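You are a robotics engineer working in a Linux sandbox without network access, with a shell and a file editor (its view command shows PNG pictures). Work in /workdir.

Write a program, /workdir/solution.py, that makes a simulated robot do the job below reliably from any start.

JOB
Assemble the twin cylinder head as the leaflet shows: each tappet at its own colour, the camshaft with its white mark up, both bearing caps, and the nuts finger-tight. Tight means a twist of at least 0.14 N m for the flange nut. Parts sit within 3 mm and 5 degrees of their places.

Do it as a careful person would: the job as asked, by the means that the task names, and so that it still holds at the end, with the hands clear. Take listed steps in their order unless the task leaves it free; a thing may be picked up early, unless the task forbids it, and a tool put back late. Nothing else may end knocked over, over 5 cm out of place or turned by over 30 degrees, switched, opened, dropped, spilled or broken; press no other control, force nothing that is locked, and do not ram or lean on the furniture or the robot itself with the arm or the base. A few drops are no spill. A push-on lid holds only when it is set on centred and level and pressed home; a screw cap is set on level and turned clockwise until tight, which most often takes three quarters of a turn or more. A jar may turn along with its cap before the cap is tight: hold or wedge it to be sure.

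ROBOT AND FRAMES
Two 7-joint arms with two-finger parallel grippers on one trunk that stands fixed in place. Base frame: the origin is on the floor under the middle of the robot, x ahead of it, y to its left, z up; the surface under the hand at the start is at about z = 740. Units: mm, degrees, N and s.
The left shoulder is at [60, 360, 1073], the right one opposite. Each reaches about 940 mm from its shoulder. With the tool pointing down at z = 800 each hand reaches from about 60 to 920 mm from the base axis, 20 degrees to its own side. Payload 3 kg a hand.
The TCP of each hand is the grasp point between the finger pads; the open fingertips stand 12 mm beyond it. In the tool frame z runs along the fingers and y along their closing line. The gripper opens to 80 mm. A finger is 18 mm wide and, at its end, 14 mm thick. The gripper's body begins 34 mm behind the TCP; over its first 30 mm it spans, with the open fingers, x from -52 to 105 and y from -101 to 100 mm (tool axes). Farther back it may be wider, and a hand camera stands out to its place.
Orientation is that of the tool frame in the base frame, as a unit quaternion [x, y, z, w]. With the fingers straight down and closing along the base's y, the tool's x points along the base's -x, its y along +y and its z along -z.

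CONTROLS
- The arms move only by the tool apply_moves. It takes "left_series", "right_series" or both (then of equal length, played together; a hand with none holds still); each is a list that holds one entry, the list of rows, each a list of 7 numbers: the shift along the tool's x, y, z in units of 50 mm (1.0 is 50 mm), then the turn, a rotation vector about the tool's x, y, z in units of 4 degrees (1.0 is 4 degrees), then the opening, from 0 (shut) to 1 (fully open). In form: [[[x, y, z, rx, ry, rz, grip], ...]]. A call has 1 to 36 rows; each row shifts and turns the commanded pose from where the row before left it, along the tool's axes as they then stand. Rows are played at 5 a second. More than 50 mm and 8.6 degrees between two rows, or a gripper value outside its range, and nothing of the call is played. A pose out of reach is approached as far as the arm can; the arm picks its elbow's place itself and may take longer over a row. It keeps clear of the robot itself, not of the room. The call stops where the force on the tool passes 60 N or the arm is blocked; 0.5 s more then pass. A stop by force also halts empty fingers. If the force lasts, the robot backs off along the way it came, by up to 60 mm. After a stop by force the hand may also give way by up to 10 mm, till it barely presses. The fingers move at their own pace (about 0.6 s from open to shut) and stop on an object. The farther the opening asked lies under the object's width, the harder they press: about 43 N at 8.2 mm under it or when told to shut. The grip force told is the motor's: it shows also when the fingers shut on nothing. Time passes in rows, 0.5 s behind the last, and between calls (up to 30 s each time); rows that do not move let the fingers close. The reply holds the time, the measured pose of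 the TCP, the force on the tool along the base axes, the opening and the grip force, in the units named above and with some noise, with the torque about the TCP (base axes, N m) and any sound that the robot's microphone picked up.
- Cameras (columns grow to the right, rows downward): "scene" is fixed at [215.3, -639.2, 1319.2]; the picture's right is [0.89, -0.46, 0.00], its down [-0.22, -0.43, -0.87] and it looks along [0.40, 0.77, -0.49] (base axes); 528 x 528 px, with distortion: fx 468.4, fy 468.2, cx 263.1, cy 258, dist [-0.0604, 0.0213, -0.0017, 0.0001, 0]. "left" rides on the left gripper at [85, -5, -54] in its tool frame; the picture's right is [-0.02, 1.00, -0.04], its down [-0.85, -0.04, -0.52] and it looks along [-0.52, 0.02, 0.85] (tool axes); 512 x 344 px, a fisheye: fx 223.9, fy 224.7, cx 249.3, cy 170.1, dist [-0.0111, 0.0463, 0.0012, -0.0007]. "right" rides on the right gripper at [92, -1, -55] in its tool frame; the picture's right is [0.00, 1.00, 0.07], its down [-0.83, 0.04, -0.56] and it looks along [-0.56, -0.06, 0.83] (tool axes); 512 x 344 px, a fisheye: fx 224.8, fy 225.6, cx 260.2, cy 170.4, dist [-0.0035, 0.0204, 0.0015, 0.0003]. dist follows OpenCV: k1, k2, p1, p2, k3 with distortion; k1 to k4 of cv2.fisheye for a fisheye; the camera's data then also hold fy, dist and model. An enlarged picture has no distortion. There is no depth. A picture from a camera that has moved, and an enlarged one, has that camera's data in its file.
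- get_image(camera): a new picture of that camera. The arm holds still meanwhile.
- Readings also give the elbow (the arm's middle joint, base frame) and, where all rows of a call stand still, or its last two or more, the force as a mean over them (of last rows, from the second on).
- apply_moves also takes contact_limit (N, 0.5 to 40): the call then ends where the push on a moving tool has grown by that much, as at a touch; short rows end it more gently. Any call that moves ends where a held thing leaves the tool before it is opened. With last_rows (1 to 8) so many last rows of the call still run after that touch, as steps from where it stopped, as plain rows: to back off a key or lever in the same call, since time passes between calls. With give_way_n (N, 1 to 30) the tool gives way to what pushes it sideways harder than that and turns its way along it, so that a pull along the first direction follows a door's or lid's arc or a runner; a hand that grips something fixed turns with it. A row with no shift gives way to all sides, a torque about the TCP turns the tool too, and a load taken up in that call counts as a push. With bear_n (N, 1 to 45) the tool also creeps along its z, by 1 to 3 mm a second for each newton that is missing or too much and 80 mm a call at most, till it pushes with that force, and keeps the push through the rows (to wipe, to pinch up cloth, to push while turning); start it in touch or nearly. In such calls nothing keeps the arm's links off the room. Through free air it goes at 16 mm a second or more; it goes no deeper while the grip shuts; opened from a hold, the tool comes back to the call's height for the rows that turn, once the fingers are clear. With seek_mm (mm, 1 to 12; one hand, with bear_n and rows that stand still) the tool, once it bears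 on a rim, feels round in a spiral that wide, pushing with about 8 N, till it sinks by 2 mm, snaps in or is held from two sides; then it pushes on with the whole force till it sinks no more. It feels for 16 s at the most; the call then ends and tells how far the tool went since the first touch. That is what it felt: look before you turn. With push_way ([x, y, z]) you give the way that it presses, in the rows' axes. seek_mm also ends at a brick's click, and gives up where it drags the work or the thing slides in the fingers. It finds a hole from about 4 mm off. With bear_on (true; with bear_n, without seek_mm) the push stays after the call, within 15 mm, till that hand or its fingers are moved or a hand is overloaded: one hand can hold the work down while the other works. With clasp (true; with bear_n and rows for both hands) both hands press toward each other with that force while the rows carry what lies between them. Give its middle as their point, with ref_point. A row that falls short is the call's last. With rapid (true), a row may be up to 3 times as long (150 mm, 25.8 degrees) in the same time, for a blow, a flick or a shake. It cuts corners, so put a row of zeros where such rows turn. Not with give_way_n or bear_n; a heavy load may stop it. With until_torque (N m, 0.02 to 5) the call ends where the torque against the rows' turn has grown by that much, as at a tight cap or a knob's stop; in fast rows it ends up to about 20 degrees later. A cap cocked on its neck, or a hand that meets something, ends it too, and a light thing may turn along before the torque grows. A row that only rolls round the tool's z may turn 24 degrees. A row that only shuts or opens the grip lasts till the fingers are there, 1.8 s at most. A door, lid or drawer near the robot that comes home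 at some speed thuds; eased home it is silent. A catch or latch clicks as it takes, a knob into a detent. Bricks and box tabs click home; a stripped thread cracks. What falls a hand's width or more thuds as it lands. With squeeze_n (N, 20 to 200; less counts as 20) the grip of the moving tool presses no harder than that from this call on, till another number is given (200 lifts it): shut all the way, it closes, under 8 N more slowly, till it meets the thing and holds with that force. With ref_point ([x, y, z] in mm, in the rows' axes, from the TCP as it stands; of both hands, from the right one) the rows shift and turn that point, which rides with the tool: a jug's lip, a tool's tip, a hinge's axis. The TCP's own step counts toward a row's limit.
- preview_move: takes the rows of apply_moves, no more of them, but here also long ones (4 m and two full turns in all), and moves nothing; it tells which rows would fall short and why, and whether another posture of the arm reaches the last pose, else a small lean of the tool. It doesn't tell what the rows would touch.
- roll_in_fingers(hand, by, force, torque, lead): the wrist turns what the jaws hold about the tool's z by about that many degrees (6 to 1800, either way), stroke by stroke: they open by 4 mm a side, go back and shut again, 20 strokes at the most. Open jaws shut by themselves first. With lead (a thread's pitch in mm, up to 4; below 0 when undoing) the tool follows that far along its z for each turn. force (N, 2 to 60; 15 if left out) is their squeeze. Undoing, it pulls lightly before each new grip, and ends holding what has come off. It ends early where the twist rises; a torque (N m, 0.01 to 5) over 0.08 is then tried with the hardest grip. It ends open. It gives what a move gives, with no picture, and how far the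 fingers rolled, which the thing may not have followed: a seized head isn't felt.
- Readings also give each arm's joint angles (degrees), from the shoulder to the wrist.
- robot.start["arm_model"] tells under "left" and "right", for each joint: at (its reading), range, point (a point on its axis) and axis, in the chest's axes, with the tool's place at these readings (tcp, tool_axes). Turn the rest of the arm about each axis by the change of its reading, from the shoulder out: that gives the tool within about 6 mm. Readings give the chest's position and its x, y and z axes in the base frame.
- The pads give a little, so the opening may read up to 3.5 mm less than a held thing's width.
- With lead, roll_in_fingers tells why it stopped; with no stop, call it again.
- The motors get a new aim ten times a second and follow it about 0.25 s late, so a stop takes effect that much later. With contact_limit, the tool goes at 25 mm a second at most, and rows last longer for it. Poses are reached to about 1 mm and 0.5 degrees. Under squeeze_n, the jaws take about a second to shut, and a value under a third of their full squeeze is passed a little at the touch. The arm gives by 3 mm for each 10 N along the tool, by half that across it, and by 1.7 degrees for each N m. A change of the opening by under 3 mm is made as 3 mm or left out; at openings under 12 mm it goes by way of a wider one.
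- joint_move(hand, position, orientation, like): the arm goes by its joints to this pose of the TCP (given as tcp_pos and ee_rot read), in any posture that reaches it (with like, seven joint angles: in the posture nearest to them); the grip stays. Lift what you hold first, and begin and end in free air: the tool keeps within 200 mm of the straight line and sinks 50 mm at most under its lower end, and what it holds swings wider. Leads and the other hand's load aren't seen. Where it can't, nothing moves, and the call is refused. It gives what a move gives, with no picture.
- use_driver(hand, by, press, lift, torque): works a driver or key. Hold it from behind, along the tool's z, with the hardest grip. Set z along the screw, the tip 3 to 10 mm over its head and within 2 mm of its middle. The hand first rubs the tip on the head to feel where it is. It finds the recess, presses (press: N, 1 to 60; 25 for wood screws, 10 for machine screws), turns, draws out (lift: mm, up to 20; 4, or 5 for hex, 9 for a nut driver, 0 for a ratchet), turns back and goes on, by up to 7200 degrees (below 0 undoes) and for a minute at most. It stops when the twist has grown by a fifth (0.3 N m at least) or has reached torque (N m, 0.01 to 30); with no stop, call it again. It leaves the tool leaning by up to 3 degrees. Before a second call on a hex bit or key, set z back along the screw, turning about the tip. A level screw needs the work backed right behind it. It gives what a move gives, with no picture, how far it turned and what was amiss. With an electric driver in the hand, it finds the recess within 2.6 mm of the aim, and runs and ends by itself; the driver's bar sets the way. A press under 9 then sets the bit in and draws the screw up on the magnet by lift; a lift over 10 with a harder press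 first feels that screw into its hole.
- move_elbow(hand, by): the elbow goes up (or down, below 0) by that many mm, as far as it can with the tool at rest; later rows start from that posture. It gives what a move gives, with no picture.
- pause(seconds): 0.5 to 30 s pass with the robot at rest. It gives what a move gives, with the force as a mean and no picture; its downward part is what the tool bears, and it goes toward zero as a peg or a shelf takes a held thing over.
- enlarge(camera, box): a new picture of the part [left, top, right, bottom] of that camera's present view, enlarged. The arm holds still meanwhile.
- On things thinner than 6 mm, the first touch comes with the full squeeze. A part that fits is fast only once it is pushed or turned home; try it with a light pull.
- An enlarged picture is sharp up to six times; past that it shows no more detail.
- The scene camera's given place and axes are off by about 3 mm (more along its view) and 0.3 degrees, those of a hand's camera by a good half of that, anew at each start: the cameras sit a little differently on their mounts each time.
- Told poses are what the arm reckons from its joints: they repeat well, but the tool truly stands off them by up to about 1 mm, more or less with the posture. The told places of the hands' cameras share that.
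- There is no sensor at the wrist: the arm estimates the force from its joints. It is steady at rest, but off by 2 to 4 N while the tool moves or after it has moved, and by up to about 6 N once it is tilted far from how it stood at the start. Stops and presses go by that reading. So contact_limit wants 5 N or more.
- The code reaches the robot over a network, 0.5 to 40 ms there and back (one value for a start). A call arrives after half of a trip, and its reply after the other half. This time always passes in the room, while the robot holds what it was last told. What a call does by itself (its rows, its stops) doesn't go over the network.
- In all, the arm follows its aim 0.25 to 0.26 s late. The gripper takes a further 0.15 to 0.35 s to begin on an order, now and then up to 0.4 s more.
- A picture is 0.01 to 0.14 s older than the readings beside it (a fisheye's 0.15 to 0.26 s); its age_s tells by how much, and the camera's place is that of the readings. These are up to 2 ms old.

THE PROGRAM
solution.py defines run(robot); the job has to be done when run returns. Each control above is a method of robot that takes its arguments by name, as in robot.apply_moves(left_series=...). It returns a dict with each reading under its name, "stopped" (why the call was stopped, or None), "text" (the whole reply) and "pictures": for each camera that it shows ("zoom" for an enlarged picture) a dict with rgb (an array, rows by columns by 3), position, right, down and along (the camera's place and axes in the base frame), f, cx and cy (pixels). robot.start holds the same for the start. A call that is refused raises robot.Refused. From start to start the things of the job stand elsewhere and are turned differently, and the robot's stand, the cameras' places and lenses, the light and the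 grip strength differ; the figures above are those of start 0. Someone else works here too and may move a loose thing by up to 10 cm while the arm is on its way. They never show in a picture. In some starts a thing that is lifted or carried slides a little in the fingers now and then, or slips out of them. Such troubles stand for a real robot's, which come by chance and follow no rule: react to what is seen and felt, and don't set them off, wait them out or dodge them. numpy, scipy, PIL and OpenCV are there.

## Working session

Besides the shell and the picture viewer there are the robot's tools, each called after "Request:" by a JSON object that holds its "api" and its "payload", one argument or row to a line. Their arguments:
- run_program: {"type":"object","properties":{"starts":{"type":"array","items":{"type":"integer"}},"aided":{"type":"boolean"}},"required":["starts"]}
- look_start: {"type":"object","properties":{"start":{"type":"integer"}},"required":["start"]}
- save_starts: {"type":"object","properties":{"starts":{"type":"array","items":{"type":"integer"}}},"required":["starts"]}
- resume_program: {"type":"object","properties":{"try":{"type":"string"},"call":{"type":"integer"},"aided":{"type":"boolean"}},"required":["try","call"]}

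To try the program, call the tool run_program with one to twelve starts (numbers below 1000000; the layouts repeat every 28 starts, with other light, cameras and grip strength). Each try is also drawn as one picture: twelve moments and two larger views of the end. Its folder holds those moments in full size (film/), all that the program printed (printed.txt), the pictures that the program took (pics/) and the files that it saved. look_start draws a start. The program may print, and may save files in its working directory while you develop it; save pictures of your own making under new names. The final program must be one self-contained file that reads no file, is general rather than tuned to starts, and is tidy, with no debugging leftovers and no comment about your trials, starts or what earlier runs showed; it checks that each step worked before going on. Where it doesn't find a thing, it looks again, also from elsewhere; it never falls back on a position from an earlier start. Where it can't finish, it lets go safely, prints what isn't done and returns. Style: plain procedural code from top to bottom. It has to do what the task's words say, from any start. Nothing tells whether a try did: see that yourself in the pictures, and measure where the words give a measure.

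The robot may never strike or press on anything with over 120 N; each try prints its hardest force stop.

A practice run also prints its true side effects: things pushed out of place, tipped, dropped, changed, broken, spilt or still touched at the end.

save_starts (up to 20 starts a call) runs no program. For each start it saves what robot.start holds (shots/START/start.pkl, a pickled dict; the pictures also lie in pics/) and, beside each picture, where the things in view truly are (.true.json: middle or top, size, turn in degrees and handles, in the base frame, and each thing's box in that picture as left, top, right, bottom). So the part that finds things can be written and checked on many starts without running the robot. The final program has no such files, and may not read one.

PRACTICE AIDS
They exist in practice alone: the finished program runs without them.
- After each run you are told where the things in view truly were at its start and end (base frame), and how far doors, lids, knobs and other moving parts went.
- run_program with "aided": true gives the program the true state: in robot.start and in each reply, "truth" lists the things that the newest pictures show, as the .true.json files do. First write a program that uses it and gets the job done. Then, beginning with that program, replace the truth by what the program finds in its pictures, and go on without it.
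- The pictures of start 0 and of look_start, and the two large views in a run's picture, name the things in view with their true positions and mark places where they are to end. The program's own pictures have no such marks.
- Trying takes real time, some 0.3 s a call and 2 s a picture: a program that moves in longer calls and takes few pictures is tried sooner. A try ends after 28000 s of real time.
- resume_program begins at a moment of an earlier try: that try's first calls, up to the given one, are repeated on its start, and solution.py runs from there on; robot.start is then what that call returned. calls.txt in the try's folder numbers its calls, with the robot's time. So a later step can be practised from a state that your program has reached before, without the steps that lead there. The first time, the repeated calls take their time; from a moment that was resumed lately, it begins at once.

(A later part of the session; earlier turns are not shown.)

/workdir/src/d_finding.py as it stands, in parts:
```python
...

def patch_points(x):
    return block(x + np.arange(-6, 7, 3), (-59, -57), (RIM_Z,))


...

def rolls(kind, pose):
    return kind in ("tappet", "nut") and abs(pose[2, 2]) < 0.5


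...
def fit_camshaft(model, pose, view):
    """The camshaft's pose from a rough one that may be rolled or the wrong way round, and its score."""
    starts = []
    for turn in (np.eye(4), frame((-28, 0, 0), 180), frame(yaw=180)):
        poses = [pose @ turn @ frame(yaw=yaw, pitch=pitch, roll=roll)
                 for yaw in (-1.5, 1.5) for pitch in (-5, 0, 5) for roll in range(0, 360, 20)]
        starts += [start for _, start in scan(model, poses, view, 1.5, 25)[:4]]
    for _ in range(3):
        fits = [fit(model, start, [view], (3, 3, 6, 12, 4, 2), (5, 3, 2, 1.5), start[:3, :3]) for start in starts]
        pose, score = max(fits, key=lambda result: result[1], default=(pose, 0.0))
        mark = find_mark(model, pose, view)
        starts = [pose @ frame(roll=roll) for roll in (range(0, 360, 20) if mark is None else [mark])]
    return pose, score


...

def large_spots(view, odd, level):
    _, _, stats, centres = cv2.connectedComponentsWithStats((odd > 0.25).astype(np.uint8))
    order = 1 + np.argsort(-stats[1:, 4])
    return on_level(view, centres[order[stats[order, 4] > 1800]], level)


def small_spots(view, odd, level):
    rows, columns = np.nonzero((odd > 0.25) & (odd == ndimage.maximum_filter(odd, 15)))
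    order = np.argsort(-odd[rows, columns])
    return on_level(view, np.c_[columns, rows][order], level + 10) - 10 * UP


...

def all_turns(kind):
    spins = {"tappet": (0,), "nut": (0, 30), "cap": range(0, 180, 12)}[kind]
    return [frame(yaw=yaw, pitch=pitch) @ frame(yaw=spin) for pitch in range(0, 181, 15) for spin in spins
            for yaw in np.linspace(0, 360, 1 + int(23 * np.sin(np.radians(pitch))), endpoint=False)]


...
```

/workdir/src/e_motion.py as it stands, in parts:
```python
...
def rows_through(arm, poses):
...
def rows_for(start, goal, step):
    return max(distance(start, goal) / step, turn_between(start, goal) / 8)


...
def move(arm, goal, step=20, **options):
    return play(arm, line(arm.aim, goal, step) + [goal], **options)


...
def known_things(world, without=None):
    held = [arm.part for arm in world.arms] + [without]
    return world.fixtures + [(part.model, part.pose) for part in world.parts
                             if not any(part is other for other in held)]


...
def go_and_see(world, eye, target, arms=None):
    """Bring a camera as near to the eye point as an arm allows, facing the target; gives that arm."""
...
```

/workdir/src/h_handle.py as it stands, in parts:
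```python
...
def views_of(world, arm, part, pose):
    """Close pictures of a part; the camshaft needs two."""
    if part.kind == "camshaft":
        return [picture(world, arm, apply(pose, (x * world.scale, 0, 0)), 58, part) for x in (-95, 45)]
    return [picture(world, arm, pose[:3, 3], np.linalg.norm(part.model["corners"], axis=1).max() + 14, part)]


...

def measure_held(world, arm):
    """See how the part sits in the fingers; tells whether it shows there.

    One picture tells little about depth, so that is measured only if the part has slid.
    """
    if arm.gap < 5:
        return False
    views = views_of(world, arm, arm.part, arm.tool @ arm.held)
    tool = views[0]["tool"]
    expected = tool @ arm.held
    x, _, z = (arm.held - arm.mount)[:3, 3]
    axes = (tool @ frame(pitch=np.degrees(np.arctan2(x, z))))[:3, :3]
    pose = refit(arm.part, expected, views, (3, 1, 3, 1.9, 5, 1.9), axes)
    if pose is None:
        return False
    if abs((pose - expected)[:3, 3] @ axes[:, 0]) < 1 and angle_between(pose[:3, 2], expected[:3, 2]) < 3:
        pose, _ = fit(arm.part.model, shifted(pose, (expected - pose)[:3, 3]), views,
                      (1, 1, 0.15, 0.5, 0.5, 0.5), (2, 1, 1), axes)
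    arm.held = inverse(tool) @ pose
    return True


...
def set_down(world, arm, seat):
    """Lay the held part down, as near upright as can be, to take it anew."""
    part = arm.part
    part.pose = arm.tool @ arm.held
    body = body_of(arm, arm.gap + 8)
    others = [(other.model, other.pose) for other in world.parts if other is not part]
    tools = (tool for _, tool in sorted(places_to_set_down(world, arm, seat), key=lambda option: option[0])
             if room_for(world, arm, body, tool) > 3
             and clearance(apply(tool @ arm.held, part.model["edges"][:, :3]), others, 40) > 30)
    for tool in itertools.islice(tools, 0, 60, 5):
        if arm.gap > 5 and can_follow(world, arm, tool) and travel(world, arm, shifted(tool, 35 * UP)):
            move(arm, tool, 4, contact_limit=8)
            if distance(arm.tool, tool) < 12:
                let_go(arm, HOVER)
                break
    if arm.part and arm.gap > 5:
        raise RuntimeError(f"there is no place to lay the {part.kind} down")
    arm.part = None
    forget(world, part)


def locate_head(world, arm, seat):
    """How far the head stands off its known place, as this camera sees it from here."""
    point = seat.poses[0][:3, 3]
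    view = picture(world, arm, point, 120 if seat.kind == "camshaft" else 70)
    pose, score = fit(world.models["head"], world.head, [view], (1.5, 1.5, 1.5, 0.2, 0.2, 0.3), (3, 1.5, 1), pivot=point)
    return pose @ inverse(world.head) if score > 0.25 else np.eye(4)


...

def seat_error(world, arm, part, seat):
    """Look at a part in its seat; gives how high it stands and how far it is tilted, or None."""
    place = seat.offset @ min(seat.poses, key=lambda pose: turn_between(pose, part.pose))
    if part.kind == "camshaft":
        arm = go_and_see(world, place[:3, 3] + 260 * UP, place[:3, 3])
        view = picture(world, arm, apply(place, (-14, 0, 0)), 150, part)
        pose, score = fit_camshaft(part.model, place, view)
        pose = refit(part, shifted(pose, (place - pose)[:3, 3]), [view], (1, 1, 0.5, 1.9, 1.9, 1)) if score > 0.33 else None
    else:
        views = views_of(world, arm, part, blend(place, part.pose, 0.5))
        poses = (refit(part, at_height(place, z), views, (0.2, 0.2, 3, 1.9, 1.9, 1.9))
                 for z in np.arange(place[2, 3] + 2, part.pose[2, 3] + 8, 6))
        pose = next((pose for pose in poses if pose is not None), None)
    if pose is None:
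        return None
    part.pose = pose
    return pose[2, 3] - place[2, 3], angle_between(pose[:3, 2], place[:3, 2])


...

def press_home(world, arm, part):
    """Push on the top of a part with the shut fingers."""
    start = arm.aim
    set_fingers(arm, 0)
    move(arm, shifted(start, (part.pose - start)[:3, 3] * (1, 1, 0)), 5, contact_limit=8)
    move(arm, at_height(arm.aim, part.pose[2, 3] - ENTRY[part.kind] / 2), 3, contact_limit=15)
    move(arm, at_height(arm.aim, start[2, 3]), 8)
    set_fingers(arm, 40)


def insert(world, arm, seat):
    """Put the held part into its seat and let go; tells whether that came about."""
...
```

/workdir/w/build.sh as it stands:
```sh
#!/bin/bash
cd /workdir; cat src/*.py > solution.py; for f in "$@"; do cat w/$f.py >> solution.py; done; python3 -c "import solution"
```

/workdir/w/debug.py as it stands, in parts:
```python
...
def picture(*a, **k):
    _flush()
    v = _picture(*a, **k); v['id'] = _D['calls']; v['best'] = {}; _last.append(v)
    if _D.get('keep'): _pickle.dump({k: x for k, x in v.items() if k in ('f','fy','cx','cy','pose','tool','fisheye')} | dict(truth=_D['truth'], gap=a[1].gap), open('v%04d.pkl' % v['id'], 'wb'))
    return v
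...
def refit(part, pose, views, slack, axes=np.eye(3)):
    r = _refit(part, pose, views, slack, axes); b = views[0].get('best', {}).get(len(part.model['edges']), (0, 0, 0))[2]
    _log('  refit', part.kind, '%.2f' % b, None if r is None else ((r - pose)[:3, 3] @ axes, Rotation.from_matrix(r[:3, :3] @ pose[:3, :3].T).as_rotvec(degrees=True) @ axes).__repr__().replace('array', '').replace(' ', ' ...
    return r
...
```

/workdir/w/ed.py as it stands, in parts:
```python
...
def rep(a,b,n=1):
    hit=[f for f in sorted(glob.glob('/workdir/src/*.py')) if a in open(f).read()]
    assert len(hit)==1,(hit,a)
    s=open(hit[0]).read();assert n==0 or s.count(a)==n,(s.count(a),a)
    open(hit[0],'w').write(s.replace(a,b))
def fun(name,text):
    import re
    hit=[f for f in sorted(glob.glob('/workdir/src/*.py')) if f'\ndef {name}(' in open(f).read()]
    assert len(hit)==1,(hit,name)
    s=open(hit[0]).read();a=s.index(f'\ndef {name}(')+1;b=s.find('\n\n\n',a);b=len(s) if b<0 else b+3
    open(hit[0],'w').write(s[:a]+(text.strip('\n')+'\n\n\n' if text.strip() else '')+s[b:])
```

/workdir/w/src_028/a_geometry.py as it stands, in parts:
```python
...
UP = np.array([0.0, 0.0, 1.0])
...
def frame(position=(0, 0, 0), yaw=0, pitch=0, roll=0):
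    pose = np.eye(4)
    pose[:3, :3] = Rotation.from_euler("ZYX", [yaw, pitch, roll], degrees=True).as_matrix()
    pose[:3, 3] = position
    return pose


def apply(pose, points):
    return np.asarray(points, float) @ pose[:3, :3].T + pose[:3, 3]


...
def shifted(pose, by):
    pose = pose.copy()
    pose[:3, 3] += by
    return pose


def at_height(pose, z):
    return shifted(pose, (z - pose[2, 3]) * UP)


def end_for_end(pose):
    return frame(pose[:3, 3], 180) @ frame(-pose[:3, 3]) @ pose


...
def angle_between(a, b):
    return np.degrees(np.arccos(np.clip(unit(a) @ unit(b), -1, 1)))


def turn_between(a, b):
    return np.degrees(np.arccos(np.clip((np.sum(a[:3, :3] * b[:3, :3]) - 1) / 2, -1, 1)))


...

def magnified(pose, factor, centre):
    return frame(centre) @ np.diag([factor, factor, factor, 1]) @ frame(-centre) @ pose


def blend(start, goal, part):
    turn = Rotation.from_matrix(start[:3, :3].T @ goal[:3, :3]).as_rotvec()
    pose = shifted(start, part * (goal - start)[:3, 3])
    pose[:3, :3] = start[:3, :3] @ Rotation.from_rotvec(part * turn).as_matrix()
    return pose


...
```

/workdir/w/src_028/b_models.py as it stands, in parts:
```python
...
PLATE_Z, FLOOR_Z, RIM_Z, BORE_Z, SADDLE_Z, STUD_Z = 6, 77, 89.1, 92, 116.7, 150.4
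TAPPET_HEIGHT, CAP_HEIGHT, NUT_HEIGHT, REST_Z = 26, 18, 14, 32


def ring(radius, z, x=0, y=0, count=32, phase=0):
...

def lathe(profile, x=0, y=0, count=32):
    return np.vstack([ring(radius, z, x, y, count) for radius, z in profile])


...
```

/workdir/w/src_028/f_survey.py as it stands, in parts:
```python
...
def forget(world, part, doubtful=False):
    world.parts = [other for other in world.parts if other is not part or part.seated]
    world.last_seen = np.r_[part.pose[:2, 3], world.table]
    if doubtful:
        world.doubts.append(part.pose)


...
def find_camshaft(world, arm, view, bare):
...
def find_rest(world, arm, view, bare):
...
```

```bash
cd /workdir && cat src/e_motion.py src/f_survey.py
```

```text
# ---------------------------------------------------------------- the arms and their cameras


def read_tool(reading, hand):
    pose = frame(reading[hand + "_tcp_pos"])
    pose[:3, :3] = Rotation.from_quat(reading[hand + "_ee_rot"]).as_matrix()
    return pose


def new_arm(robot, hand):
    """An arm's state: aim is the pose it was last told, tool the one it reached.

    sense is the way its last joint turns the hand, twist the middle of that joint's range.
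    """
    start, joints = robot.start, robot.start["arm_model"][hand]
    tool, lens = read_tool(start, hand), make_view(robot.get_image(camera=hand)["pictures"][hand])
    shoulder = start["chest position"] + np.array(joints["point"][0]) @ np.array(start["chest axes"])
    sense = -np.sign(np.dot(joints["axis"][6], joints["tool_axes"][2]))
    return SimpleNamespace(
        robot=robot, hand=hand, shoulder=shoulder, sense=sense, twist=sense * np.mean(joints["range"][6]),
        aim=tool, tool=tool, joints=start[hand + "_joint angles"], opening=80.0, gap=80.0, part=None, held=None,
        lens=lens, told_mount=inverse(tool) @ lens["pose"], mount=inverse(tool) @ lens["pose"],
        parking=tool_frame(shoulder + (270, 160 * np.sign(shoulder[1]), 50)))


def note(arm, reply, resync=False):
    """Take in a reply. The aim is drawn toward the reached place, so the next move makes up the miss."""
    arm.tool = read_tool(reply, arm.hand)
    arm.joints, arm.gap = reply[arm.hand + "_joint angles"], reply[arm.hand + "_finger_gap"]
    if "left the tool" in (reply["stopped"] or ""):
        arm.gap = 0.0
    arrived = not reply["stopped"] and distance(arm.tool, arm.aim) < 9 and turn_between(arm.tool, arm.aim) < 1.5
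    arm.aim = shifted(arm.aim, 0.6 * (arm.tool - arm.aim)[:3, 3]) if arrived and not resync else arm.tool
    return arrived


def rows_through(arm, poses):
    rows = []
    for before, after in zip([arm.aim] + poses, poses):
        step = inverse(before) @ after
        turn = Rotation.from_matrix(step[:3, :3]).as_rotvec(degrees=True)
        rows.append(np.r_[step[:3, 3] / 50, turn / 4, arm.opening / 80].tolist())
    return {arm.hand + "_series": [rows]}


def play(arm, poses, **options):
    """Move through the poses, one a row; tells whether the hand got to the last."""
    for first in range(0, len(poses), 36):
        batch = poses[first:first + 36]
        reply = arm.robot.apply_moves(**rows_through(arm, batch), **options)
        arm.aim = batch[-1]
        if not note(arm, reply):
            return False
    return True


def rows_for(start, goal, step):
    return max(distance(start, goal) / step, turn_between(start, goal) / 8)


def eased(rows):
    """Fractions of a move, one a row, so that it starts and ends gently."""
    count = max(1, int(np.ceil(1.5 * rows)))
    share = np.arange(1, count + 1) / count
    return share ** 2 * (3 - 2 * share)


def line(start, goal, step):
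    return [blend(start, goal, part) for part in eased(rows_for(start, goal, step))]


def move(arm, goal, step=20, **options):
    return play(arm, line(arm.aim, goal, step) + [goal], **options)


def move_exactly(arm, goal, step=4, tolerance=0.45):
    """Move with a light touch, and again until the hand stands right; false if it met something."""
    for _ in range(4):
        if not move(arm, goal, step, contact_limit=9):
            return False
        if np.linalg.norm((goal - arm.tool)[:3, 3] * (1, 1, 0.5)) < tolerance:
            break
    return True


def set_fingers(arm, opening):
    arm.opening = float(np.clip(opening, 0, 80))
    play(arm, [arm.aim] * 3)


def to_polar(arm, pose):
    """Azimuth, radius and height about the shoulder, and the tool's twist, pitch and roll."""
    x, y, _ = pose[:3, 3] - arm.shoulder
    azimuth = np.degrees(np.arctan2(y, x))
    yaw = np.degrees(np.arctan2(-pose[0, 1], pose[1, 1]))
    return np.array([azimuth, np.hypot(x, y), pose[2, 3], arm.twist + wrap(yaw - azimuth - arm.twist),
                     *lean_for(pose[2, :3])])


def stance(arm):
    """The hand's present polar place, its twist counted the way that the last joint has gone."""
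    polar, turned = to_polar(arm, arm.aim), arm.sense * arm.joints[6]
    polar[3] = turned + wrap(polar[3] - turned)
    return polar


def from_polar(arm, polar):
    azimuth, radius, z, twist, pitch, roll = polar
    return tool_frame(apply(frame(arm.shoulder * (1, 1, 0), azimuth), (radius, 0, z)), azimuth + twist, pitch, roll)


def lean_for(direction):
    """The pitch and roll at which this direction of the tool points up."""
    x, y, z = direction
    return np.degrees([np.arctan2(x, -z), np.arcsin(np.clip(y, -1, 1))])


def wrist_points(arm, pose):
    """The middle of the wrist, then more points inside its housing and the forearm."""
    behind = pose[:3, 3] - 207 * pose[:3, 2]
    forearm = unit(unit((behind - arm.shoulder) * (1, 1, 0)) - 0.9 * UP)
    outward = unit(forearm - pose[:3, 2] * (forearm @ pose[:3, 2]))
    axes = np.array([outward, np.cross(outward, pose[:3, 2]), forearm])
    return behind - block((88,), (0, 40, 80), (0, 60, 120)) @ axes


def strain(arm, pose):
    """0 where the arm stands at ease, 1 and more where it cannot reach."""
    x, y, _ = pose[:3, 3] - 207 * pose[:3, 2] - arm.shoulder
    twist = wrap(np.degrees(np.arctan2(-pose[0, 1], pose[1, 1]) - np.arctan2(y, x)) - arm.twist)
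    wrist = wrist_points(arm, pose)[0] - arm.shoulder
    nearest = np.linalg.norm(np.r_[wrist[:2], max(wrist[2], 0)])
    return max(0.0, (np.linalg.norm(wrist) - 630) / 75, (290 - nearest) / 60, (abs(twist) - 110) / 42)


def sweep(arm, stops, step):
    """A smooth way through polar places, which keeps the wrist within its range."""
    poses = [from_polar(arm, stop) for stop in stops]
    rows = np.cumsum([0] + [rows_for(start, goal, step) + 1e-6 for start, goal in zip(poses, poses[1:])])
    return [from_polar(arm, [np.interp(part * rows[-1], rows, column) for column in stops.T])
            for part in eased(rows[-1])]


def known_things(world, without=None):
    held = [arm.part for arm in world.arms] + [without]
    return world.fixtures + [(part.model, part.pose) for part in world.parts
                             if not any(part is other for other in held)]


def clearance(points, things, limit=25):
    """The least room between the points and the things, up to a limit."""
    for model, pose in things:
        local = apply(inverse(pose), points)
        local = local[within(local, model["corners"], limit)]
        for solid in model["solids"] if len(local) else ():
            near = local[within(local, solid["corners"], max(limit, 0))]
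            if len(near):
                limit = min(limit, (near @ solid["planes"][:, :3].T + solid["planes"][:, 3]).max(1).min())
    return limit


def within(points, corners, margin):
    return ((points > corners.min(0) - margin) & (points < corners.max(0) + margin)).all(1)


def room_for(world, arm, points, pose, without=None, limit=10):
    """The room that the wrist and these points of the hand have at a pose; none if they reach the table."""
    for cloud, radius in ((apply(pose, points), 0), (wrist_points(arm, pose), 62)):
        if cloud[:, 2].min() - radius < world.table + 1:
            return 0
        limit = clearance(cloud, known_things(world, without), limit + radius) - radius
    return limit


def body_of(arm, opening):
    return hand_points(arm.mount[:3, 3], opening)


def climb(world, arm, body, stops):
    """For each polar place in turn, the height that clears everything up to there."""
    heights = [world.table + 75]
    for stop in stops:
        z = max(heights[-1], stop[2])
        while room_for(world, arm, body, at_height(from_polar(arm, stop), z), limit=20) < 18:
            z += 10
        heights.append(z)
    return np.array(heights[1:])


def route(world, arm, goal):
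    """A low way up, over everything and down to the goal, and how many of its poses are well clear."""
    first, last = stance(arm), to_polar(arm, goal)
    stops = np.linspace(first, last, 2 + int(distance(arm.aim, goal) / 25 + np.abs(last - first)[3:].sum() / 15))
    body = body_of(arm, max(arm.gap, arm.opening))
    if arm.part:
        body = np.vstack([body, apply(arm.held, arm.part.model["edges"][:, :3])])
        stops[:, 2] = stops[:, 2].min()
    heights = np.minimum(climb(world, arm, body, stops), climb(world, arm, body, stops[::-1])[::-1])
    stops[:, 2] = ndimage.grey_dilation(heights, structure=-20.0 * np.maximum(abs(np.arange(-15, 16)) - 1, 0))
    step = 22 if arm.part else 38
    up = line(arm.aim, from_polar(arm, stops[0]), step) + sweep(arm, stops, step)
    down = line(up[-1], goal, step)
    clear = list(itertools.takewhile(lambda pose: room_for(world, arm, body, pose) > 9, down))
    return up + down, len(up + clear)


def travel(world, arm, goal):
    """Follow the route to the goal, feeling the way where room is short; tells whether the hand got there."""
    way, clear = route(world, arm, goal)
    if not play(arm, way[:clear] + [way[clear - 1]]):
        return False
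    return clear == len(way) or move(arm, goal, 8, contact_limit=12)


def make_way(world, arm):
    """Park every hand but this one."""
    for other in world.arms:
        if other is not arm and distance(other.aim, other.parking) > 30:
            travel(world, other, other.parking)


def can_follow(world, arm, goal):
    """Park the other hand and ask whether this one can travel to the goal."""
    make_way(world, arm)
    way, _ = route(world, arm, goal)
    try:
        reply = arm.robot.preview_move(**rows_through(arm, way[::-(len(way) // 36 + 1)][::-1]))
    except arm.robot.Refused:
        return False
    return not any("fall short" in key for key in reply)


def picture(world, arm, point, radius, without=None):
    """An enlarged view of the room round a point; what else is known may hide things in it."""
    ball = point + radius * unit(shell((-1, 1), (-1, 1), (-1, 1), 0.5))
    pixels = project(dict(arm.lens, pose=arm.tool @ arm.mount), ball)
    middle, (height, _, _) = arm.lens["cx"], arm.lens["rgb"].shape
    low = np.clip(pixels.min(0), (middle - 210, 0), (middle + 190, height - 20))
    high = np.clip(pixels.max(0), low + 20, (middle + 210, height))
    reply = arm.robot.enlarge(camera=arm.hand, box=[int(value) for value in (*low, *high)])
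    view = make_view(reply["pictures"]["zoom"])
    view["tool"] = view["pose"] @ inverse(arm.told_mount)
    view["pose"] = view["tool"] @ arm.mount
    view["fingers"] = [(finger_model(arm.gap), view["tool"])]
    view["screens"] = view["fingers"] + known_things(world, without)
    if arm.part and arm.part is not without:
        view["screens"].append((arm.part.model, view["tool"] @ arm.held))
    return view


def calibrate_camera(world, arm):
    """Find where the camera truly sits from how it sees the open fingers."""
    for opening in (80, 60, 40):
        set_fingers(arm, opening)
        view = dict(picture(world, arm, arm.tool[:3, 3], opening / 2 + 16), pose=arm.mount, screens=[])
        error, score = fit(finger_model(arm.gap), np.eye(4), [view], (3, 3, 3, 0.05, 0.05, 0.05),
                           (5, 3, 1.5, 0.8), pivot=arm.mount[:3, 3])
        if score > 0.7:
            arm.mount = inverse(error) @ arm.mount
            return


def go_and_see(world, eye, target, arms=None):
    """Bring a camera as near to the eye point as an arm allows, facing the target; gives that arm."""
    options = []
    for arm, back, yaw, pitch in itertools.product(arms or world.arms, (0, -60, 60, -120, 120, 200, 300, 400),
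                                                   range(-180, 180, 20), (0, 12, 24)):
        place = eye - back * unit((eye - arm.shoulder) * (1, 1, 0))
        pose = tool_frame(place, yaw, pitch) @ frame(-arm.mount[:3, 3])
        askew = angle_between(target - place, pose[:3, :3] @ (-0.36, 0, 0.93))
        effort = strain(arm, pose)
        if effort < 0.9:
            switch = distance(arm.aim, arm.parking) < 30
            cost = abs(back) / 20 + (askew / 12) ** 2 + 2 * effort + turn_between(arm.parking, pose) / 50 + switch
            options.append((cost, arm, pose))
    options = ((arm, pose) for _, arm, pose in sorted(options, key=lambda option: option[0])
               if room_for(world, arm, body_of(arm, 80), pose, limit=25) > 20)
    for arm, pose in itertools.islice(options, 0, 40, 4):
        arm.opening = 80.0
        if can_follow(world, arm, pose) and travel(world, arm, pose):
            return arm
    raise RuntimeError("no hand gets to where it could see the work")


# ---------------------------------------------------------------- getting to know the work place

EYE_HEIGHT = 420
STATIONS = ((0, -130), (-270, -70), (270, -70), (200, 90), (-200, 90), (0, 110), (430, -20), (-430, -20),
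            (150, -220), (-150, -220), (400, 220), (-400, 220), (620, 60), (-620, 60))
NEEDED = {"tappet": 4, "camshaft": 1, "cap": 2, "nut": 4}


def over_head(world, x, y, z=0):
    return apply(world.head, (x, y, z))


def spot_head(world, model):
    """Look over the table from one place after another until the head shows."""
    for x, y in itertools.product((490, 620, 380), (130, -130, 400, -400)):
        target = np.array([x + 70, y, world.table])
        arm = go_and_see(world, np.array([x, y, world.table + EYE_HEIGHT]), target)
        view = picture(world, arm, target, 250)
        pose, score = find_head(model, view, world.table)
        if score > 0.35:
            return pose, view
    raise RuntimeError("the cylinder head is nowhere to be seen")


def measure_head(world):
    """Find the head's pose, the scale of the set, the colours' order and the leaflet."""
    model = head_model()
    pose, first = spot_head(world, model)
    arm = min(world.arms, key=lambda arm: np.linalg.norm(arm.shoulder - pose[:3, 3]))
    close, wide = [], []
    for x, y in ((-150, -90), (150, -90), (130, 70), (-130, 70)):
        middle = apply(pose, (0, 0, RIM_Z))
        go_and_see(world, apply(pose, (x, y, 0)) + EYE_HEIGHT * UP, apply(pose, (x / 2, 70, 0)), [arm])
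        close.append(dict(picture(world, arm, middle, 150), arm=arm))
        wide.append(picture(world, arm, apply(pose, (x / 2, 70, 0)), 290))
        starts = [magnified(pose, factor, first["pose"][:3, 3]) for factor in np.arange(0.94, 1.07, 0.02)]
        pose, _ = max((fit(model, start, [first] + close, (5, 5, 10, 0, 0, 2, 0.04), (8, 5, 3))
                       for start in starts), key=lambda result: result[1])
    pose, score = fit(model, pose, close, (3, 3, 5, 0, 0, 1, 0.02), (3, 1.5, 1.5))
    world.colours = [max((colour_at(view, apply(pose, patch_points(x))) for view in close),
                         key=lambda result: result[1])[0] for x in BORE_X]
    if score < 0.3 or set(world.colours) != set(COLOURS):
        raise RuntimeError("the cylinder head does not look as expected")
    world.scale, world.table, world.bare_head = pose[2, 2], pose[2, 3], close
    world.head = magnified(pose, 1 / world.scale, pose[:3, 3])
    world.models = {name: scaled(make(), world.scale) for name, make in (
        ("head", head_model), ("rest", rest_model), ("tappet", tappet_model), ("camshaft", camshaft_model),
        ("cap", cap_model), ("nut", nut_model))}
    world.fixtures.append((world.models["head"], world.head))
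    measure_leaflet(world, wide)


def measure_leaflet(world, views):
    """Add the leaflet to the things that the hands must keep clear of."""
    light = np.zeros(GRID.shape[:2], bool)
    for view in views:
        view["screens"] = view["fingers"] + world.fixtures
        bare = map_table(world, view)
        palest = view["log"].min(2)
        if bare.any():
            white = (palest > np.median(palest[bare]) + 0.5) & ~silhouette(view, view["screens"], 4)
            light |= on_grid(view, white, world.table)
    rough = find_leaflet(world.head, light & ~world.bare)
    if rough is None:
        return
    pose, score = fit(leaflet_model(), rough, views, (15, 10, 2, 1, 0, 3, 0.04), (30, 15, 8, 4))
    scale = np.linalg.norm(pose[:3, 0])
    if score > 0.4:
        world.fixtures.append((scaled(leaflet_model(4), scale), magnified(pose, 1 / scale, pose[:3, 3])))
    else:
        world.fixtures.append((leaflet_model(25), rough))


def map_table(world, view):
    """Add the bare table that a view shows to the map; gives its pixels."""
    round_head = apply(world.head, lattice((-250, 250), (-140, 80), (0, 0), 10).reshape(-1, 3))
    bare = bare_pixels(view, np.vstack([round_head, GRID[world.bare] + world.table * UP]))
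    world.bare |= on_grid(view, bare, world.table)
    return bare


def add_part(world, kind, pose, view):
    part = SimpleNamespace(kind=kind, model=world.models[kind], pose=pose, seated=False)
    part.colour = tappet_colour(part, view)
    world.parts.append(part)


def forget(world, part, doubtful=False):
    world.parts = [other for other in world.parts if other is not part or part.seated]
    world.last_seen = np.r_[part.pose[:2, 3], world.table]
    if doubtful:
        world.doubts.append(part.pose)


def is_mirage(world, pose):
    """Whether a part seen at this very place has come to nothing time and again."""
    return sum(distance(doubt, pose) < 6 for doubt in world.doubts) >= 3


def missing(world):
    return [kind for kind, count in NEEDED.items() if sum(part.kind == kind for part in world.parts) < count]


def find_camshaft(world, arm, view, bare):
    model = world.models["camshaft"]
    spots = list(large_spots(view, odd_pixels(view, bare), world.table + 28)[:3])
    if world.rest is not None:
        spots += [apply(world.rest, (0, 0, REST_Z * world.scale)), over_head(world, 0, 0, SADDLE_Z * world.scale)]
    for spot in spots:
        pose, score = find_long_thing(model, view, spot, 70)
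        if score > 0.2:
            close = picture(world, arm, apply(pose, (-14, 0, 0)), 160)
            pose, score = fit_camshaft(model, pose, close)
            if score > 0.36:
                add_part(world, "camshaft", pose, close)
                return


def find_rest(world, arm, view, bare):
    spots = [part.pose[:3, 3] for part in world.parts if part.kind == "camshaft"]
    for spot in spots + list(large_spots(view, odd_pixels(view, bare), world.table)[:2]):
        spot = np.r_[spot[:2], world.table]
        if in_picture(view, spot, 40):
            pose, score = find_long_thing(world.models["rest"], picture(world, arm, spot, 170), spot, 100)
            if score > 0.48:
                world.rest = pose
                world.fixtures.append((world.models["rest"], pose))
                return


def look_over_table(world, arm, target, radius):
    """From where the hand stands, map the table round a target and name what lies there."""
    view = picture(world, arm, target, radius)
    bare = map_table(world, view)
    if "camshaft" in missing(world):
        find_camshaft(world, arm, view, bare)
    if world.rest is None and "camshaft" not in missing(world):
        view["screens"] = view["fingers"] + known_things(world)
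        find_rest(world, arm, view, bare)
    models = {kind: world.models[kind] for kind in ("tappet", "cap", "nut")}
    tried = []
    while set(missing(world)) & set(models) and len(tried) < 18:
        view["screens"] = view["fingers"] + known_things(world)
        spots = [spot for spot in small_spots(view, odd_pixels(view, bare), world.table)
                 if np.linalg.norm(spot - target) < radius and all(np.linalg.norm(spot - old) > 22 for old in tried)]
        if not spots:
            return
        tried.append(spots[0])
        close = picture(world, arm, spots[0] + 10 * UP, 75)
        found = identify(models, close, spots[0], 30)
        if found and found[0] in missing(world) and not is_mirage(world, found[1]):
            add_part(world, *found, close)


def look_as_before(world, earlier, point, radius):
    """A new picture from where an earlier one was taken."""
    arm = earlier["arm"]
    arm.opening = 80.0
    make_way(world, arm)
    travel(world, arm, earlier["tool"])
    return picture(world, arm, point, radius)


def search_head(world):
    """Look for missing parts on and round the head, by what has changed since it was bare."""
    middle = over_head(world, 0, 0, RIM_Z * world.scale)
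    views = [look_as_before(world, earlier, middle, 150) for earlier in world.bare_head]
    known = [(part.model, part.pose) for part in world.parts]
    changes = [new_edges(view, earlier, middle[2] - 20) * ~silhouette(view, known, 4)
               for view, earlier in zip(views, world.bare_head)]
    blots = [cv2.GaussianBlur(change, (0, 0), 3) for change in changes]
    for spot in changed_spots(world.head, views, changes)[:5]:
        kinds = [kind for kind in missing(world) if kind != "camshaft"]
        if not kinds:
            return
        near = spot + ring(8, 6)
        shown = [in_sight(view, near).mean() * sample(view, near, blot).mean() for view, blot in zip(views, blots)]
        pair = []
        for k in np.argsort(shown)[-2:]:
            close = look_as_before(world, world.bare_head[k], spot, 60)
            pair.append(dict(close, unchanged=sample(views[k], level_under(close, spot[2]), blots[k])[..., 0] < 0.05))
        for kind in kinds:
            pose = find_tumbled(kind, world.models[kind], pair, spot)
            if pose is not None and not is_mirage(world, pose):
                add_part(world, kind, pose, pair[1])
                break


def survey(world):
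    """Look for every part that is not accounted for, first where one was last seen."""
    stations = [over_head(world, x, y) for x, y in STATIONS]
    if world.last_seen is not None:
        stations = sorted(stations + [world.last_seen], key=lambda at: np.linalg.norm(at - world.last_seen))
    for count, station in enumerate(stations, 1):
        if not missing(world):
            return
        try:
            arm = go_and_see(world, station + EYE_HEIGHT * UP, station)
        except RuntimeError:
            continue
        look_over_table(world, arm, station, 240)
        if count == (2 if world.last_seen is not None else len(stations)) and missing(world):
            search_head(world)
```

```bash
cd /workdir && cat src/g_plan.py
```

```text
# ---------------------------------------------------------------- planning a grip

HOVER = 60
LEAD = 1.25
ENTRY = {"tappet": 14.5, "camshaft": 15.5, "cap": 33.7, "nut": 15.7}  # a part engages this high over its seat
GUIDED = {"tappet": 7, "camshaft": 2, "cap": 20, "nut": 11}  # and may be let go from this high


def list_seats(world):
    """The parts' places in the leaflet's order, each with all poses at which its part fits."""
    places = [("tappet", colour, (x, 0, FLOOR_Z + 0.5 + TAPPET_HEIGHT / 2), 15)
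              for x, colour in zip(BORE_X, world.colours)]
    places += [("camshaft", None, (0, 0, SADDLE_Z), 360)]
    places += [("cap", None, (x, 0, SADDLE_Z + 0.3 + CAP_HEIGHT / 2), 180) for x in (-SADDLE_X, SADDLE_X)]
    places += [("nut", None, (x, y, SADDLE_Z + 0.6 + CAP_HEIGHT + NUT_HEIGHT / 2), 15)
               for x in (-SADDLE_X, SADDLE_X) for y in (STUD_Y, -STUD_Y)]
    return [SimpleNamespace(kind=kind, colour=colour, part=None, done=False,
                            poses=[world.head @ frame(np.multiply(place, world.scale), yaw)
                                   for yaw in range(0, 360, step)])
            for kind, colour, place, step in places]


def pinches(world, part):
    """Ways to pinch a part: a cost, the point between the pads, their closing line's yaw and roll, a twist.

    With a twist the hand stands askew, and the part turns into line as the fingers shut.
    """
    up = part.pose[2, 2]
    endwise = [(5, (0, 0, 0), side * UP) for side in (-1, 1)]
    if part.kind == "tappet":
        ways = [(0, (0, 0, 8 * up), across) for across in ring(1, 0, count=24)] + endwise
    elif part.kind == "nut":
        ways = [(k % 2 * 1.5, (0, 0, 2.5 * up), across)
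                for k, across in enumerate(ring(1, 0, count=12, phase=30))] + endwise
    elif part.kind == "camshaft":
        ways = [(cost, (x, 0, 0), across) for x, cost in ((0, 0), (-40, 2))
                for across in ring(1, 0, count=24)[:, [2, 0, 1]]]
    else:
        ways = [(abs(y) / 8, (0, y, 4 * up), across) for across in ring(1, 0, count=4)[:, [0, 2, 1]]
                for y in ((-20, 20) if abs(across[2]) > 0.5 else (0, -20, 20, -27, 27))]
        ways += [(4, (0, 0, 4 * up), (0, side, 0)) for side in (-1, 1)]
    result = []
    for cost, point, across in ways:
        x, y, z = part.pose[:3, :3] @ across
        yaw, roll = np.degrees([np.arctan2(-x, y), np.arcsin(np.clip(z, -1, 1))])
        turns_into_line = part.kind == "cap" or part.kind != "camshaft" and abs(up) < 0.85
        twists = [0, -20, 20, -35, 35] if turns_into_line else [0]
        along_head = wrap(heading(world.head) - yaw, 90)
        if part.kind != "camshaft" and abs(along_head) <= max(twists) + 15:
            twists.append(along_head)
        result += [(cost + abs(twist) / 8 + (twist != 0), apply(part.pose, np.multiply(point, world.scale)),
                    yaw, roll, twist) for twist in twists if abs(roll) < 35]
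    return result


def span(model, held):
    """How wide a held part is between the pads."""
    points = apply(held, model["edges"][:, :3])
    return 2 * abs(points[(abs(points[:, 0]) < 9.5) & (points[:, 2] < 12.5), 1]).max(initial=0)


def table_lean(kind, held):
    """The pitch and roll, as far as the table allows, that bring a held part nearest to upright."""
    up = held[:3, 2]
    level = np.cross(held[:3, 0 if kind == "camshaft" else 1], (0, 1, 0))
    if kind in ("cap", "camshaft") and np.linalg.norm(level) > 0.7 and up[2] > -0.3:
        up = (0, np.copysign(1, up[1]), 0) - np.sign(level[2]) * level
    return np.clip(lean_for(up), (-26, -27), (42, 27))


def drawn_back(tool, by=HOVER):
    """The hand's pose farther up, along the faces of its pads."""
    return shifted(tool, by * unit(UP - tool[2, 1] * tool[:3, 1]))


def distrust(world, arm, pose):
    """A cost for poses like those at which this hand has failed."""
    count = sum(other is arm and distance(pose, failed) < 40 and turn_between(pose, failed) < 25
                for other, failed in world.failures)
    return (0, 3, 10, 40, np.inf)[min(count, 4)]


def plan_seating(world, arm, part, held, seat):
    """The cost of seating a part that is held like this, and its pose there, or None if it cannot be done."""
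    if angle_between(held[:3, 2], -UP) > 50 or part.colour != seat.colour:
        return np.inf, None
    body, options = body_of(arm, span(part.model, held) + 6), []
    for pose in seat.poses:
        tool = shifted(pose @ inverse(held), (GUIDED[part.kind] - 2) * world.scale * UP)
        effort = strain(arm, tool)
        if effort < (1.4 if arm.part else 1):
            turn = turn_between(arm.aim, tool) / 60 if arm.part else 0
            options.append((4 * effort + turn + distrust(world, arm, tool), pose, tool))
    best = np.inf, None
    for cost, pose, tool in sorted(options, key=lambda option: option[0]):
        if cost >= best[0] - 0.5:
            break
        room = room_for(world, arm, body, tool, part)
        cost += max(0, 5 - room) / 2
        if room > 1 and cost < best[0]:
            best = cost, pose
    return best


def list_grips(world, part):
    """Every grip on a part that an arm can reach, with a first guess at its cost."""
    grips = []
    pitches = (0, 12, -12, 24, -24, 34, -30, 42, -38, 49)
    for (cost, point, yaw, roll, twist), pitch in itertools.product(pinches(world, part), pitches):
        below = {"nut": 5.5, "camshaft": 10}.get(part.kind, 7) * world.scale
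        beyond = max(3, (below - 9 * abs(np.sin(np.radians(pitch)))) / np.cos(np.radians(pitch)))
        square, tool = (tool_frame(point, yaw + turn, pitch, roll) @ frame((0, 0, beyond - 12)) for turn in (0, twist))
        held = inverse(square) @ part.pose
        width = span(part.model, inverse(tool) @ part.pose)
        tilt_left = angle_between((tool_frame(point, 0, *table_lean(part.kind, held)) @ held)[:3, 2], UP)
        cost += (max(pitch, -2 * pitch) + abs(roll)) / 12 + tilt_left / 3
        for arm in world.arms:
            effort = strain(arm, tool)
            if effort < 1 and width < 77.5:
                detour = turn_between(arm.aim, tool) / 70 + (distance(arm.aim, arm.parking) < 30)
                total = cost + 4 * effort + detour + distrust(world, arm, tool)
                grips += [SimpleNamespace(arm=arm, part=part, tool=shifted(tool, -shallow * tool[:3, 2]),
                                          held=shifted(held, shallow * UP), opening=min(80, width + 2 * margin),
                                          checked=False, cost=total + extra)
                          for margin, shallow, extra in ((5, 0, 0), (2.2, 0, 2), (2.2, 3, 8))]
    return grips


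def further_cost(world, seat, grip):
    """What a grip costs in room, in sight of the part and in the work that follows."""
    arm, part = grip.arm, grip.part
    room = room_for(world, arm, body_of(arm, grip.opening), grip.tool, part)
    if room < 1:
        return np.inf
    view = dict(arm.lens, pose=drawn_back(grip.tool) @ arm.mount, screens=known_things(world, part))
    unseen = 1 - in_sight(view, apply(part.pose, part.model["edges"][::5, :3]) + UP).mean()
    cost, seated = plan_seating(world, arm, part, grip.held, seat)
    return (10 - room) / 3 + 12 * unseen + (12 if seated is None else cost)


def plan_grip(world, parts, seat):
    """The cheapest grip that the robot can carry out; parts that allow none have to be found anew."""
    grips = [grip for part in parts for grip in list_grips(world, part)]
    while grips:
        grips.sort(key=lambda grip: -grip.cost)
        grip = grips.pop()
        if not grip.checked:
            grip.cost, grip.checked = grip.cost + further_cost(world, seat, grip) - 1.5, True
            grips += [grip] if np.isfinite(grip.cost) else []
        elif can_follow(world, grip.arm, grip.tool):
            return grip
        else:
            grips = [other for other in grips if other.arm is not grip.arm or other.part is not grip.part
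                     or turn_between(other.tool, grip.tool) > 10]
    for part in parts:
        forget(world, part, doubtful=True)
    return None
```

```bash
cd /workdir && cp -r src w/src_037 && cat w/ed.py && awk 'length>120{print FILENAME":"FNR": "length}' src/*.py; grep -n "gap > 5\|gap < 5" src/*.py; w/build.sh; python3 -m pyflakes solution.py 2>&1 | head; python3 - <<'E'
import ast,re
s=open('solution.py').read(); t=ast.parse(s)
names=[n.name for n in t.body if isinstance(n,ast.FunctionDef)]
print(len(names),'functions; used once only (unused):',[n for n in names if len(re.findall(r'\b'+n+r'\b',s))<2])
print('no doc:',[n.name for n in t.body if isinstance(n,ast.FunctionDef) and not ast.get_docstring(n)])
consts=[x.id for n in t.body if isinstance(n,ast.Assign) for tt in n.targets for x in ast.walk(tt) if isinstance(x,ast.Name)]
print([c for c in consts if len(re.findall(r'\b'+c+r'\b',s))<2])
# shadowing of function names by locals
for n in t.body:
    if isinstance(n,ast.FunctionDef):
        loc={x.id for x in ast.walk(n) if isinstance(x,ast.Name) and isinstance(x.ctx,ast.Store)}|{a.arg for a in n.args.args}
        if loc&set(names): print('shadow',n.name,loc&set(names))
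        used={x.id for x in ast.walk(n) if isinstance(x,ast.Name) and isinstance(x.ctx,ast.Load)}
        if loc-used-{'_'}: print('unused',n.name,loc-used-{'_'})
E
```

```text
import glob
def rep(a,b,n=1):
    hit=[f for f in sorted(glob.glob('/workdir/src/*.py')) if a in open(f).read()]
    assert len(hit)==1,(hit,a)
    s=open(hit[0]).read();assert n==0 or s.count(a)==n,(s.count(a),a)
    open(hit[0],'w').write(s.replace(a,b))
def fun(name,text):
    import re
    hit=[f for f in sorted(glob.glob('/workdir/src/*.py')) if f'\ndef {name}(' in open(f).read()]
    assert len(hit)==1,(hit,name)
    s=open(hit[0]).read();a=s.index(f'\ndef {name}(')+1;b=s.find('\n\n\n',a);b=len(s) if b<0 else b+3
    open(hit[0],'w').write(s[:a]+(text.strip('\n')+'\n\n\n' if text.strip() else '')+s[b:])
src/h_handle.py:133: 121
src/h_handle.py:183: 124
src/h_handle.py:32:    if arm.gap < 5:
src/h_handle.py:118:        if arm.gap > 5 and can_follow(world, arm, tool) and travel(world, arm, shifted(tool, 35 * UP)):
src/h_handle.py:123:    if arm.part and arm.gap > 5:
src/h_handle.py:150:            return goal if arm.gap > 5 else None
src/h_handle.py:155:        elif arm.gap > 5:
src/h_handle.py:171:    if seat.kind != "camshaft" and arm.tool[2, 3] > goal[2, 3] + guided and arm.gap > 5:
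src/h_handle.py:173:    return arm.gap > 5 and arm.tool[2, 3] < goal[2, 3] + guided
python3.13: No module named pyflakes
162 functions; used once only (unused): []
no doc: ['unit', 'wrap', 'frame', 'apply', 'inverse', 'shifted', 'at_height', 'end_for_end', 'heading', 'angle_between', 'turn_between', 'distance', 'magnified', 'blend', 'ring', 'lathe', 'block', 'lattice', 'scaled', 'tappet_model', 'nut_model', 'cap_model', 'head_model', 'make_view', 'project', 'in_picture', 'patch_points', 'disc', 'rolls', 'roughness', 'large_spots', 'small_spots', 'all_turns', 'read_tool', 'rows_through', 'rows_for', 'line', 'move', 'set_fingers', 'from_polar', 'known_things', 'within', 'body_of', 'over_head', 'add_part', 'forget', 'missing', 'find_camshaft', 'find_rest', 'is_home', 'run']
[]
shadow make_view {'picture'}
unused press_home {'world'}
```

View /workdir/runs/037_start173/film.png

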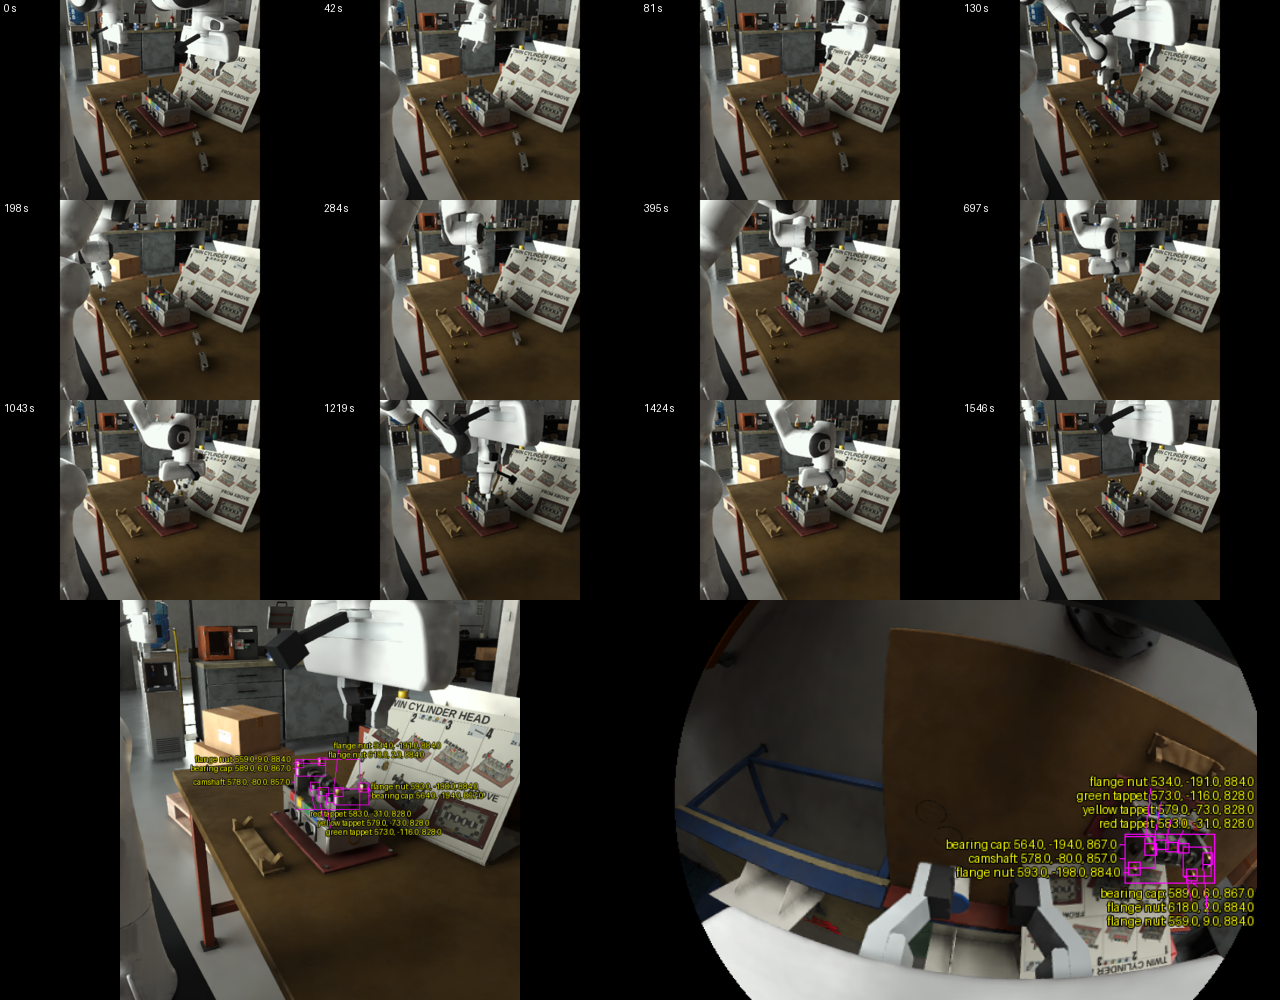

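```bash
cd /workdir && ls runs/002_start1/pics | grep png | head -30; ls w | grep -i "leaf\|png" | head -20
```

```text
000_left.png
000_right.png
000_scene.png
f_86_0.png
f_86_2.png
f_86_3.png
f_88_0.png
f_90_0.png
f_92_2.png
f_93_2.png
f_95_2.png
m.png
m2.png
```

```bash
cd /workdir && python3 - <<'E'
import sys; sys.path.insert(0,'w')
from ed import *
def doc(head,text):
    rep(head+'\n', head+'\n    """'+text+'"""\n')
doc('def end_for_end(pose):','The pose after half a turn about the vertical.')
doc('def magnified(pose, factor, centre):','The pose, and the scale that it carries, blown up about a centre.')
doc('def blend(start, goal, part):','The pose that lies this part of the way from start to goal.')
doc('def lathe(profile, x=0, y=0, count=32):','Points of a turned body, from pairs of radius and height.')
doc('def patch_points(x):','Points on the colour patch beside the bore at x.')
doc('def rolls(kind, pose):','Whether this is a round part lying on its side.')
doc('def large_spots(view, odd, level):','The middles of the large odd patches, the largest first.')
doc('def small_spots(view, odd, level):','Points of the table where a small part may lie, the likeliest first.')
doc('def all_turns(kind):','Orientations that cover every way in which a part can be caught.')
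doc('def rows_through(arm, poses):','The argument of apply_moves that leads through these poses.')
doc('def rows_for(start, goal, step):','How many rows a move takes at this many mm a row.')
doc('def move(arm, goal, step=20, **options):','Move in a straight line; tells whether the hand got there.')
doc('def known_things(world, without=None):','The models and poses of all that is known and not in a hand.')
doc('def forget(world, part, doubtful=False):','Strike a loose part off the list, so that it is looked for anew.')
doc('def find_camshaft(world, arm, view, bare):','Look for the camshaft at the large spots of a view, on its rest and on the head.')
doc('def find_rest(world, arm, view, bare):',"Add the camshaft's rest to the things that the hands must keep clear of.")
fun('make_view','''
def make_view(shot):
    """A picture with its camera's pose and its log colours; screens are the known things that may hide others."""
    view = {key: shot[key] for key in ("rgb", "f", "cx", "cy")}
    view["fy"] = shot.get("fy", shot["f"])
    view["fisheye"] = shot["dist"] if shot.get("model") == "fisheye" else None
    view["pose"] = np.eye(4)
    view["pose"][:3] = np.transpose([shot[key] for key in ("right", "down", "along", "position")])
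    rgb = np.asarray(shot["rgb"], np.float32)
    view["log"] = np.log(rgb + 0.25 * float(np.median(rgb)) + 6)
    view["screens"] = []
    return view
''')
rep('''def measure_held(world, arm):''','''def holds(arm):
    """Whether there is still something between the shut fingers."""
    return arm.gap > 5


def measure_held(world, arm):''')
rep('if arm.gap < 5:','if not holds(arm):')
rep('if arm.gap > 5 and can_follow','if holds(arm) and can_follow')
rep('arm.part and arm.gap > 5','arm.part and holds(arm)')
rep('goal if arm.gap > 5','goal if holds(arm)')
rep('elif arm.gap > 5','elif holds(arm)')
rep('guided and arm.gap > 5','guided and holds(arm)')
rep('return arm.gap > 5 and','return holds(arm) and')
rep('"""Lay the held part down, as near upright as can be, to take it anew."""','"""Lay the part down, as near upright as can be, unless it has slipped out; it is then looked for anew."""')
rep('''(1.5, 1.5, 1.5, 0.2, 0.2, 0.3), (3, 1.5, 1), pivot=point)''','''(1.5, 1.5, 1.5, 0.2, 0.2, 0.3), (3, 1.5, 1),
                      pivot=point)''')
fun('seat_error','''
def see_camshaft(world, part, place):
    """The pose of the camshaft in its bearings, seen from above, or None."""
    arm = go_and_see(world, place[:3, 3] + 260 * UP, place[:3, 3])
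    view = picture(world, arm, apply(place, (-14, 0, 0)), 150, part)
    pose, score = fit_camshaft(part.model, place, view)
    if score < 0.33:
        return None
    return refit(part, shifted(pose, (place - pose)[:3, 3]), [view], (1, 1, 0.5, 1.9, 1.9, 1))


def see_small_part(world, arm, part, place):
    """The pose of a part that is somewhere between its seat and where it was let go, or None."""
    views = views_of(world, arm, part, blend(place, part.pose, 0.5))
    poses = (refit(part, at_height(place, z), views, (0.2, 0.2, 3, 1.9, 1.9, 1.9))
             for z in np.arange(place[2, 3] + 2, part.pose[2, 3] + 8, 6))
    return next((pose for pose in poses if pose is not None), None)


def seat_error(world, arm, part, seat):
    """Look at a part in its seat; gives how high it stands and how far it is tilted, or None."""
    place = seat.offset @ min(seat.poses, key=lambda pose: turn_between(pose, part.pose))
    pose = see_camshaft(world, part, place) if part.kind == "camshaft" else see_small_part(world, arm, part, place)
    if pose is None:
        return None
    part.pose = pose
    return pose[2, 3] - place[2, 3], angle_between(pose[:3, 2], place[:3, 2])
''')
rep('def press_home(world, arm, part):','def press_home(arm, part):')
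rep('press_home(world, arm, part)','press_home(arm, part)')
rep('part=None, done=False,','part=None, done=False, offset=np.eye(4),')
rep('''TAPPET_HEIGHT, CAP_HEIGHT, NUT_HEIGHT, REST_Z = 26, 18, 14, 32
''','''TAPPET_HEIGHT, CAP_HEIGHT, NUT_HEIGHT, REST_Z = 26, 18, 14, 32
SHAFT_MIDDLE = np.array([-14.0, 0.0, 0.0])
''')
rep('apply(place, (-14, 0, 0))','apply(place, SHAFT_MIDDLE)')
rep('apply(pose, (-14, 0, 0))','apply(pose, SHAFT_MIDDLE)')
rep('frame((-28, 0, 0), 180)','frame(2 * SHAFT_MIDDLE, 180)')
E
w/build.sh; tail -c 200 src/h_handle.py
```

```text
nut" else sits_well)(world, arm, part, seat):
            seat.part, seat.done, part.seated = part, True, True
            return
    raise RuntimeError(f"a {seat.kind} does not go into its place")
```

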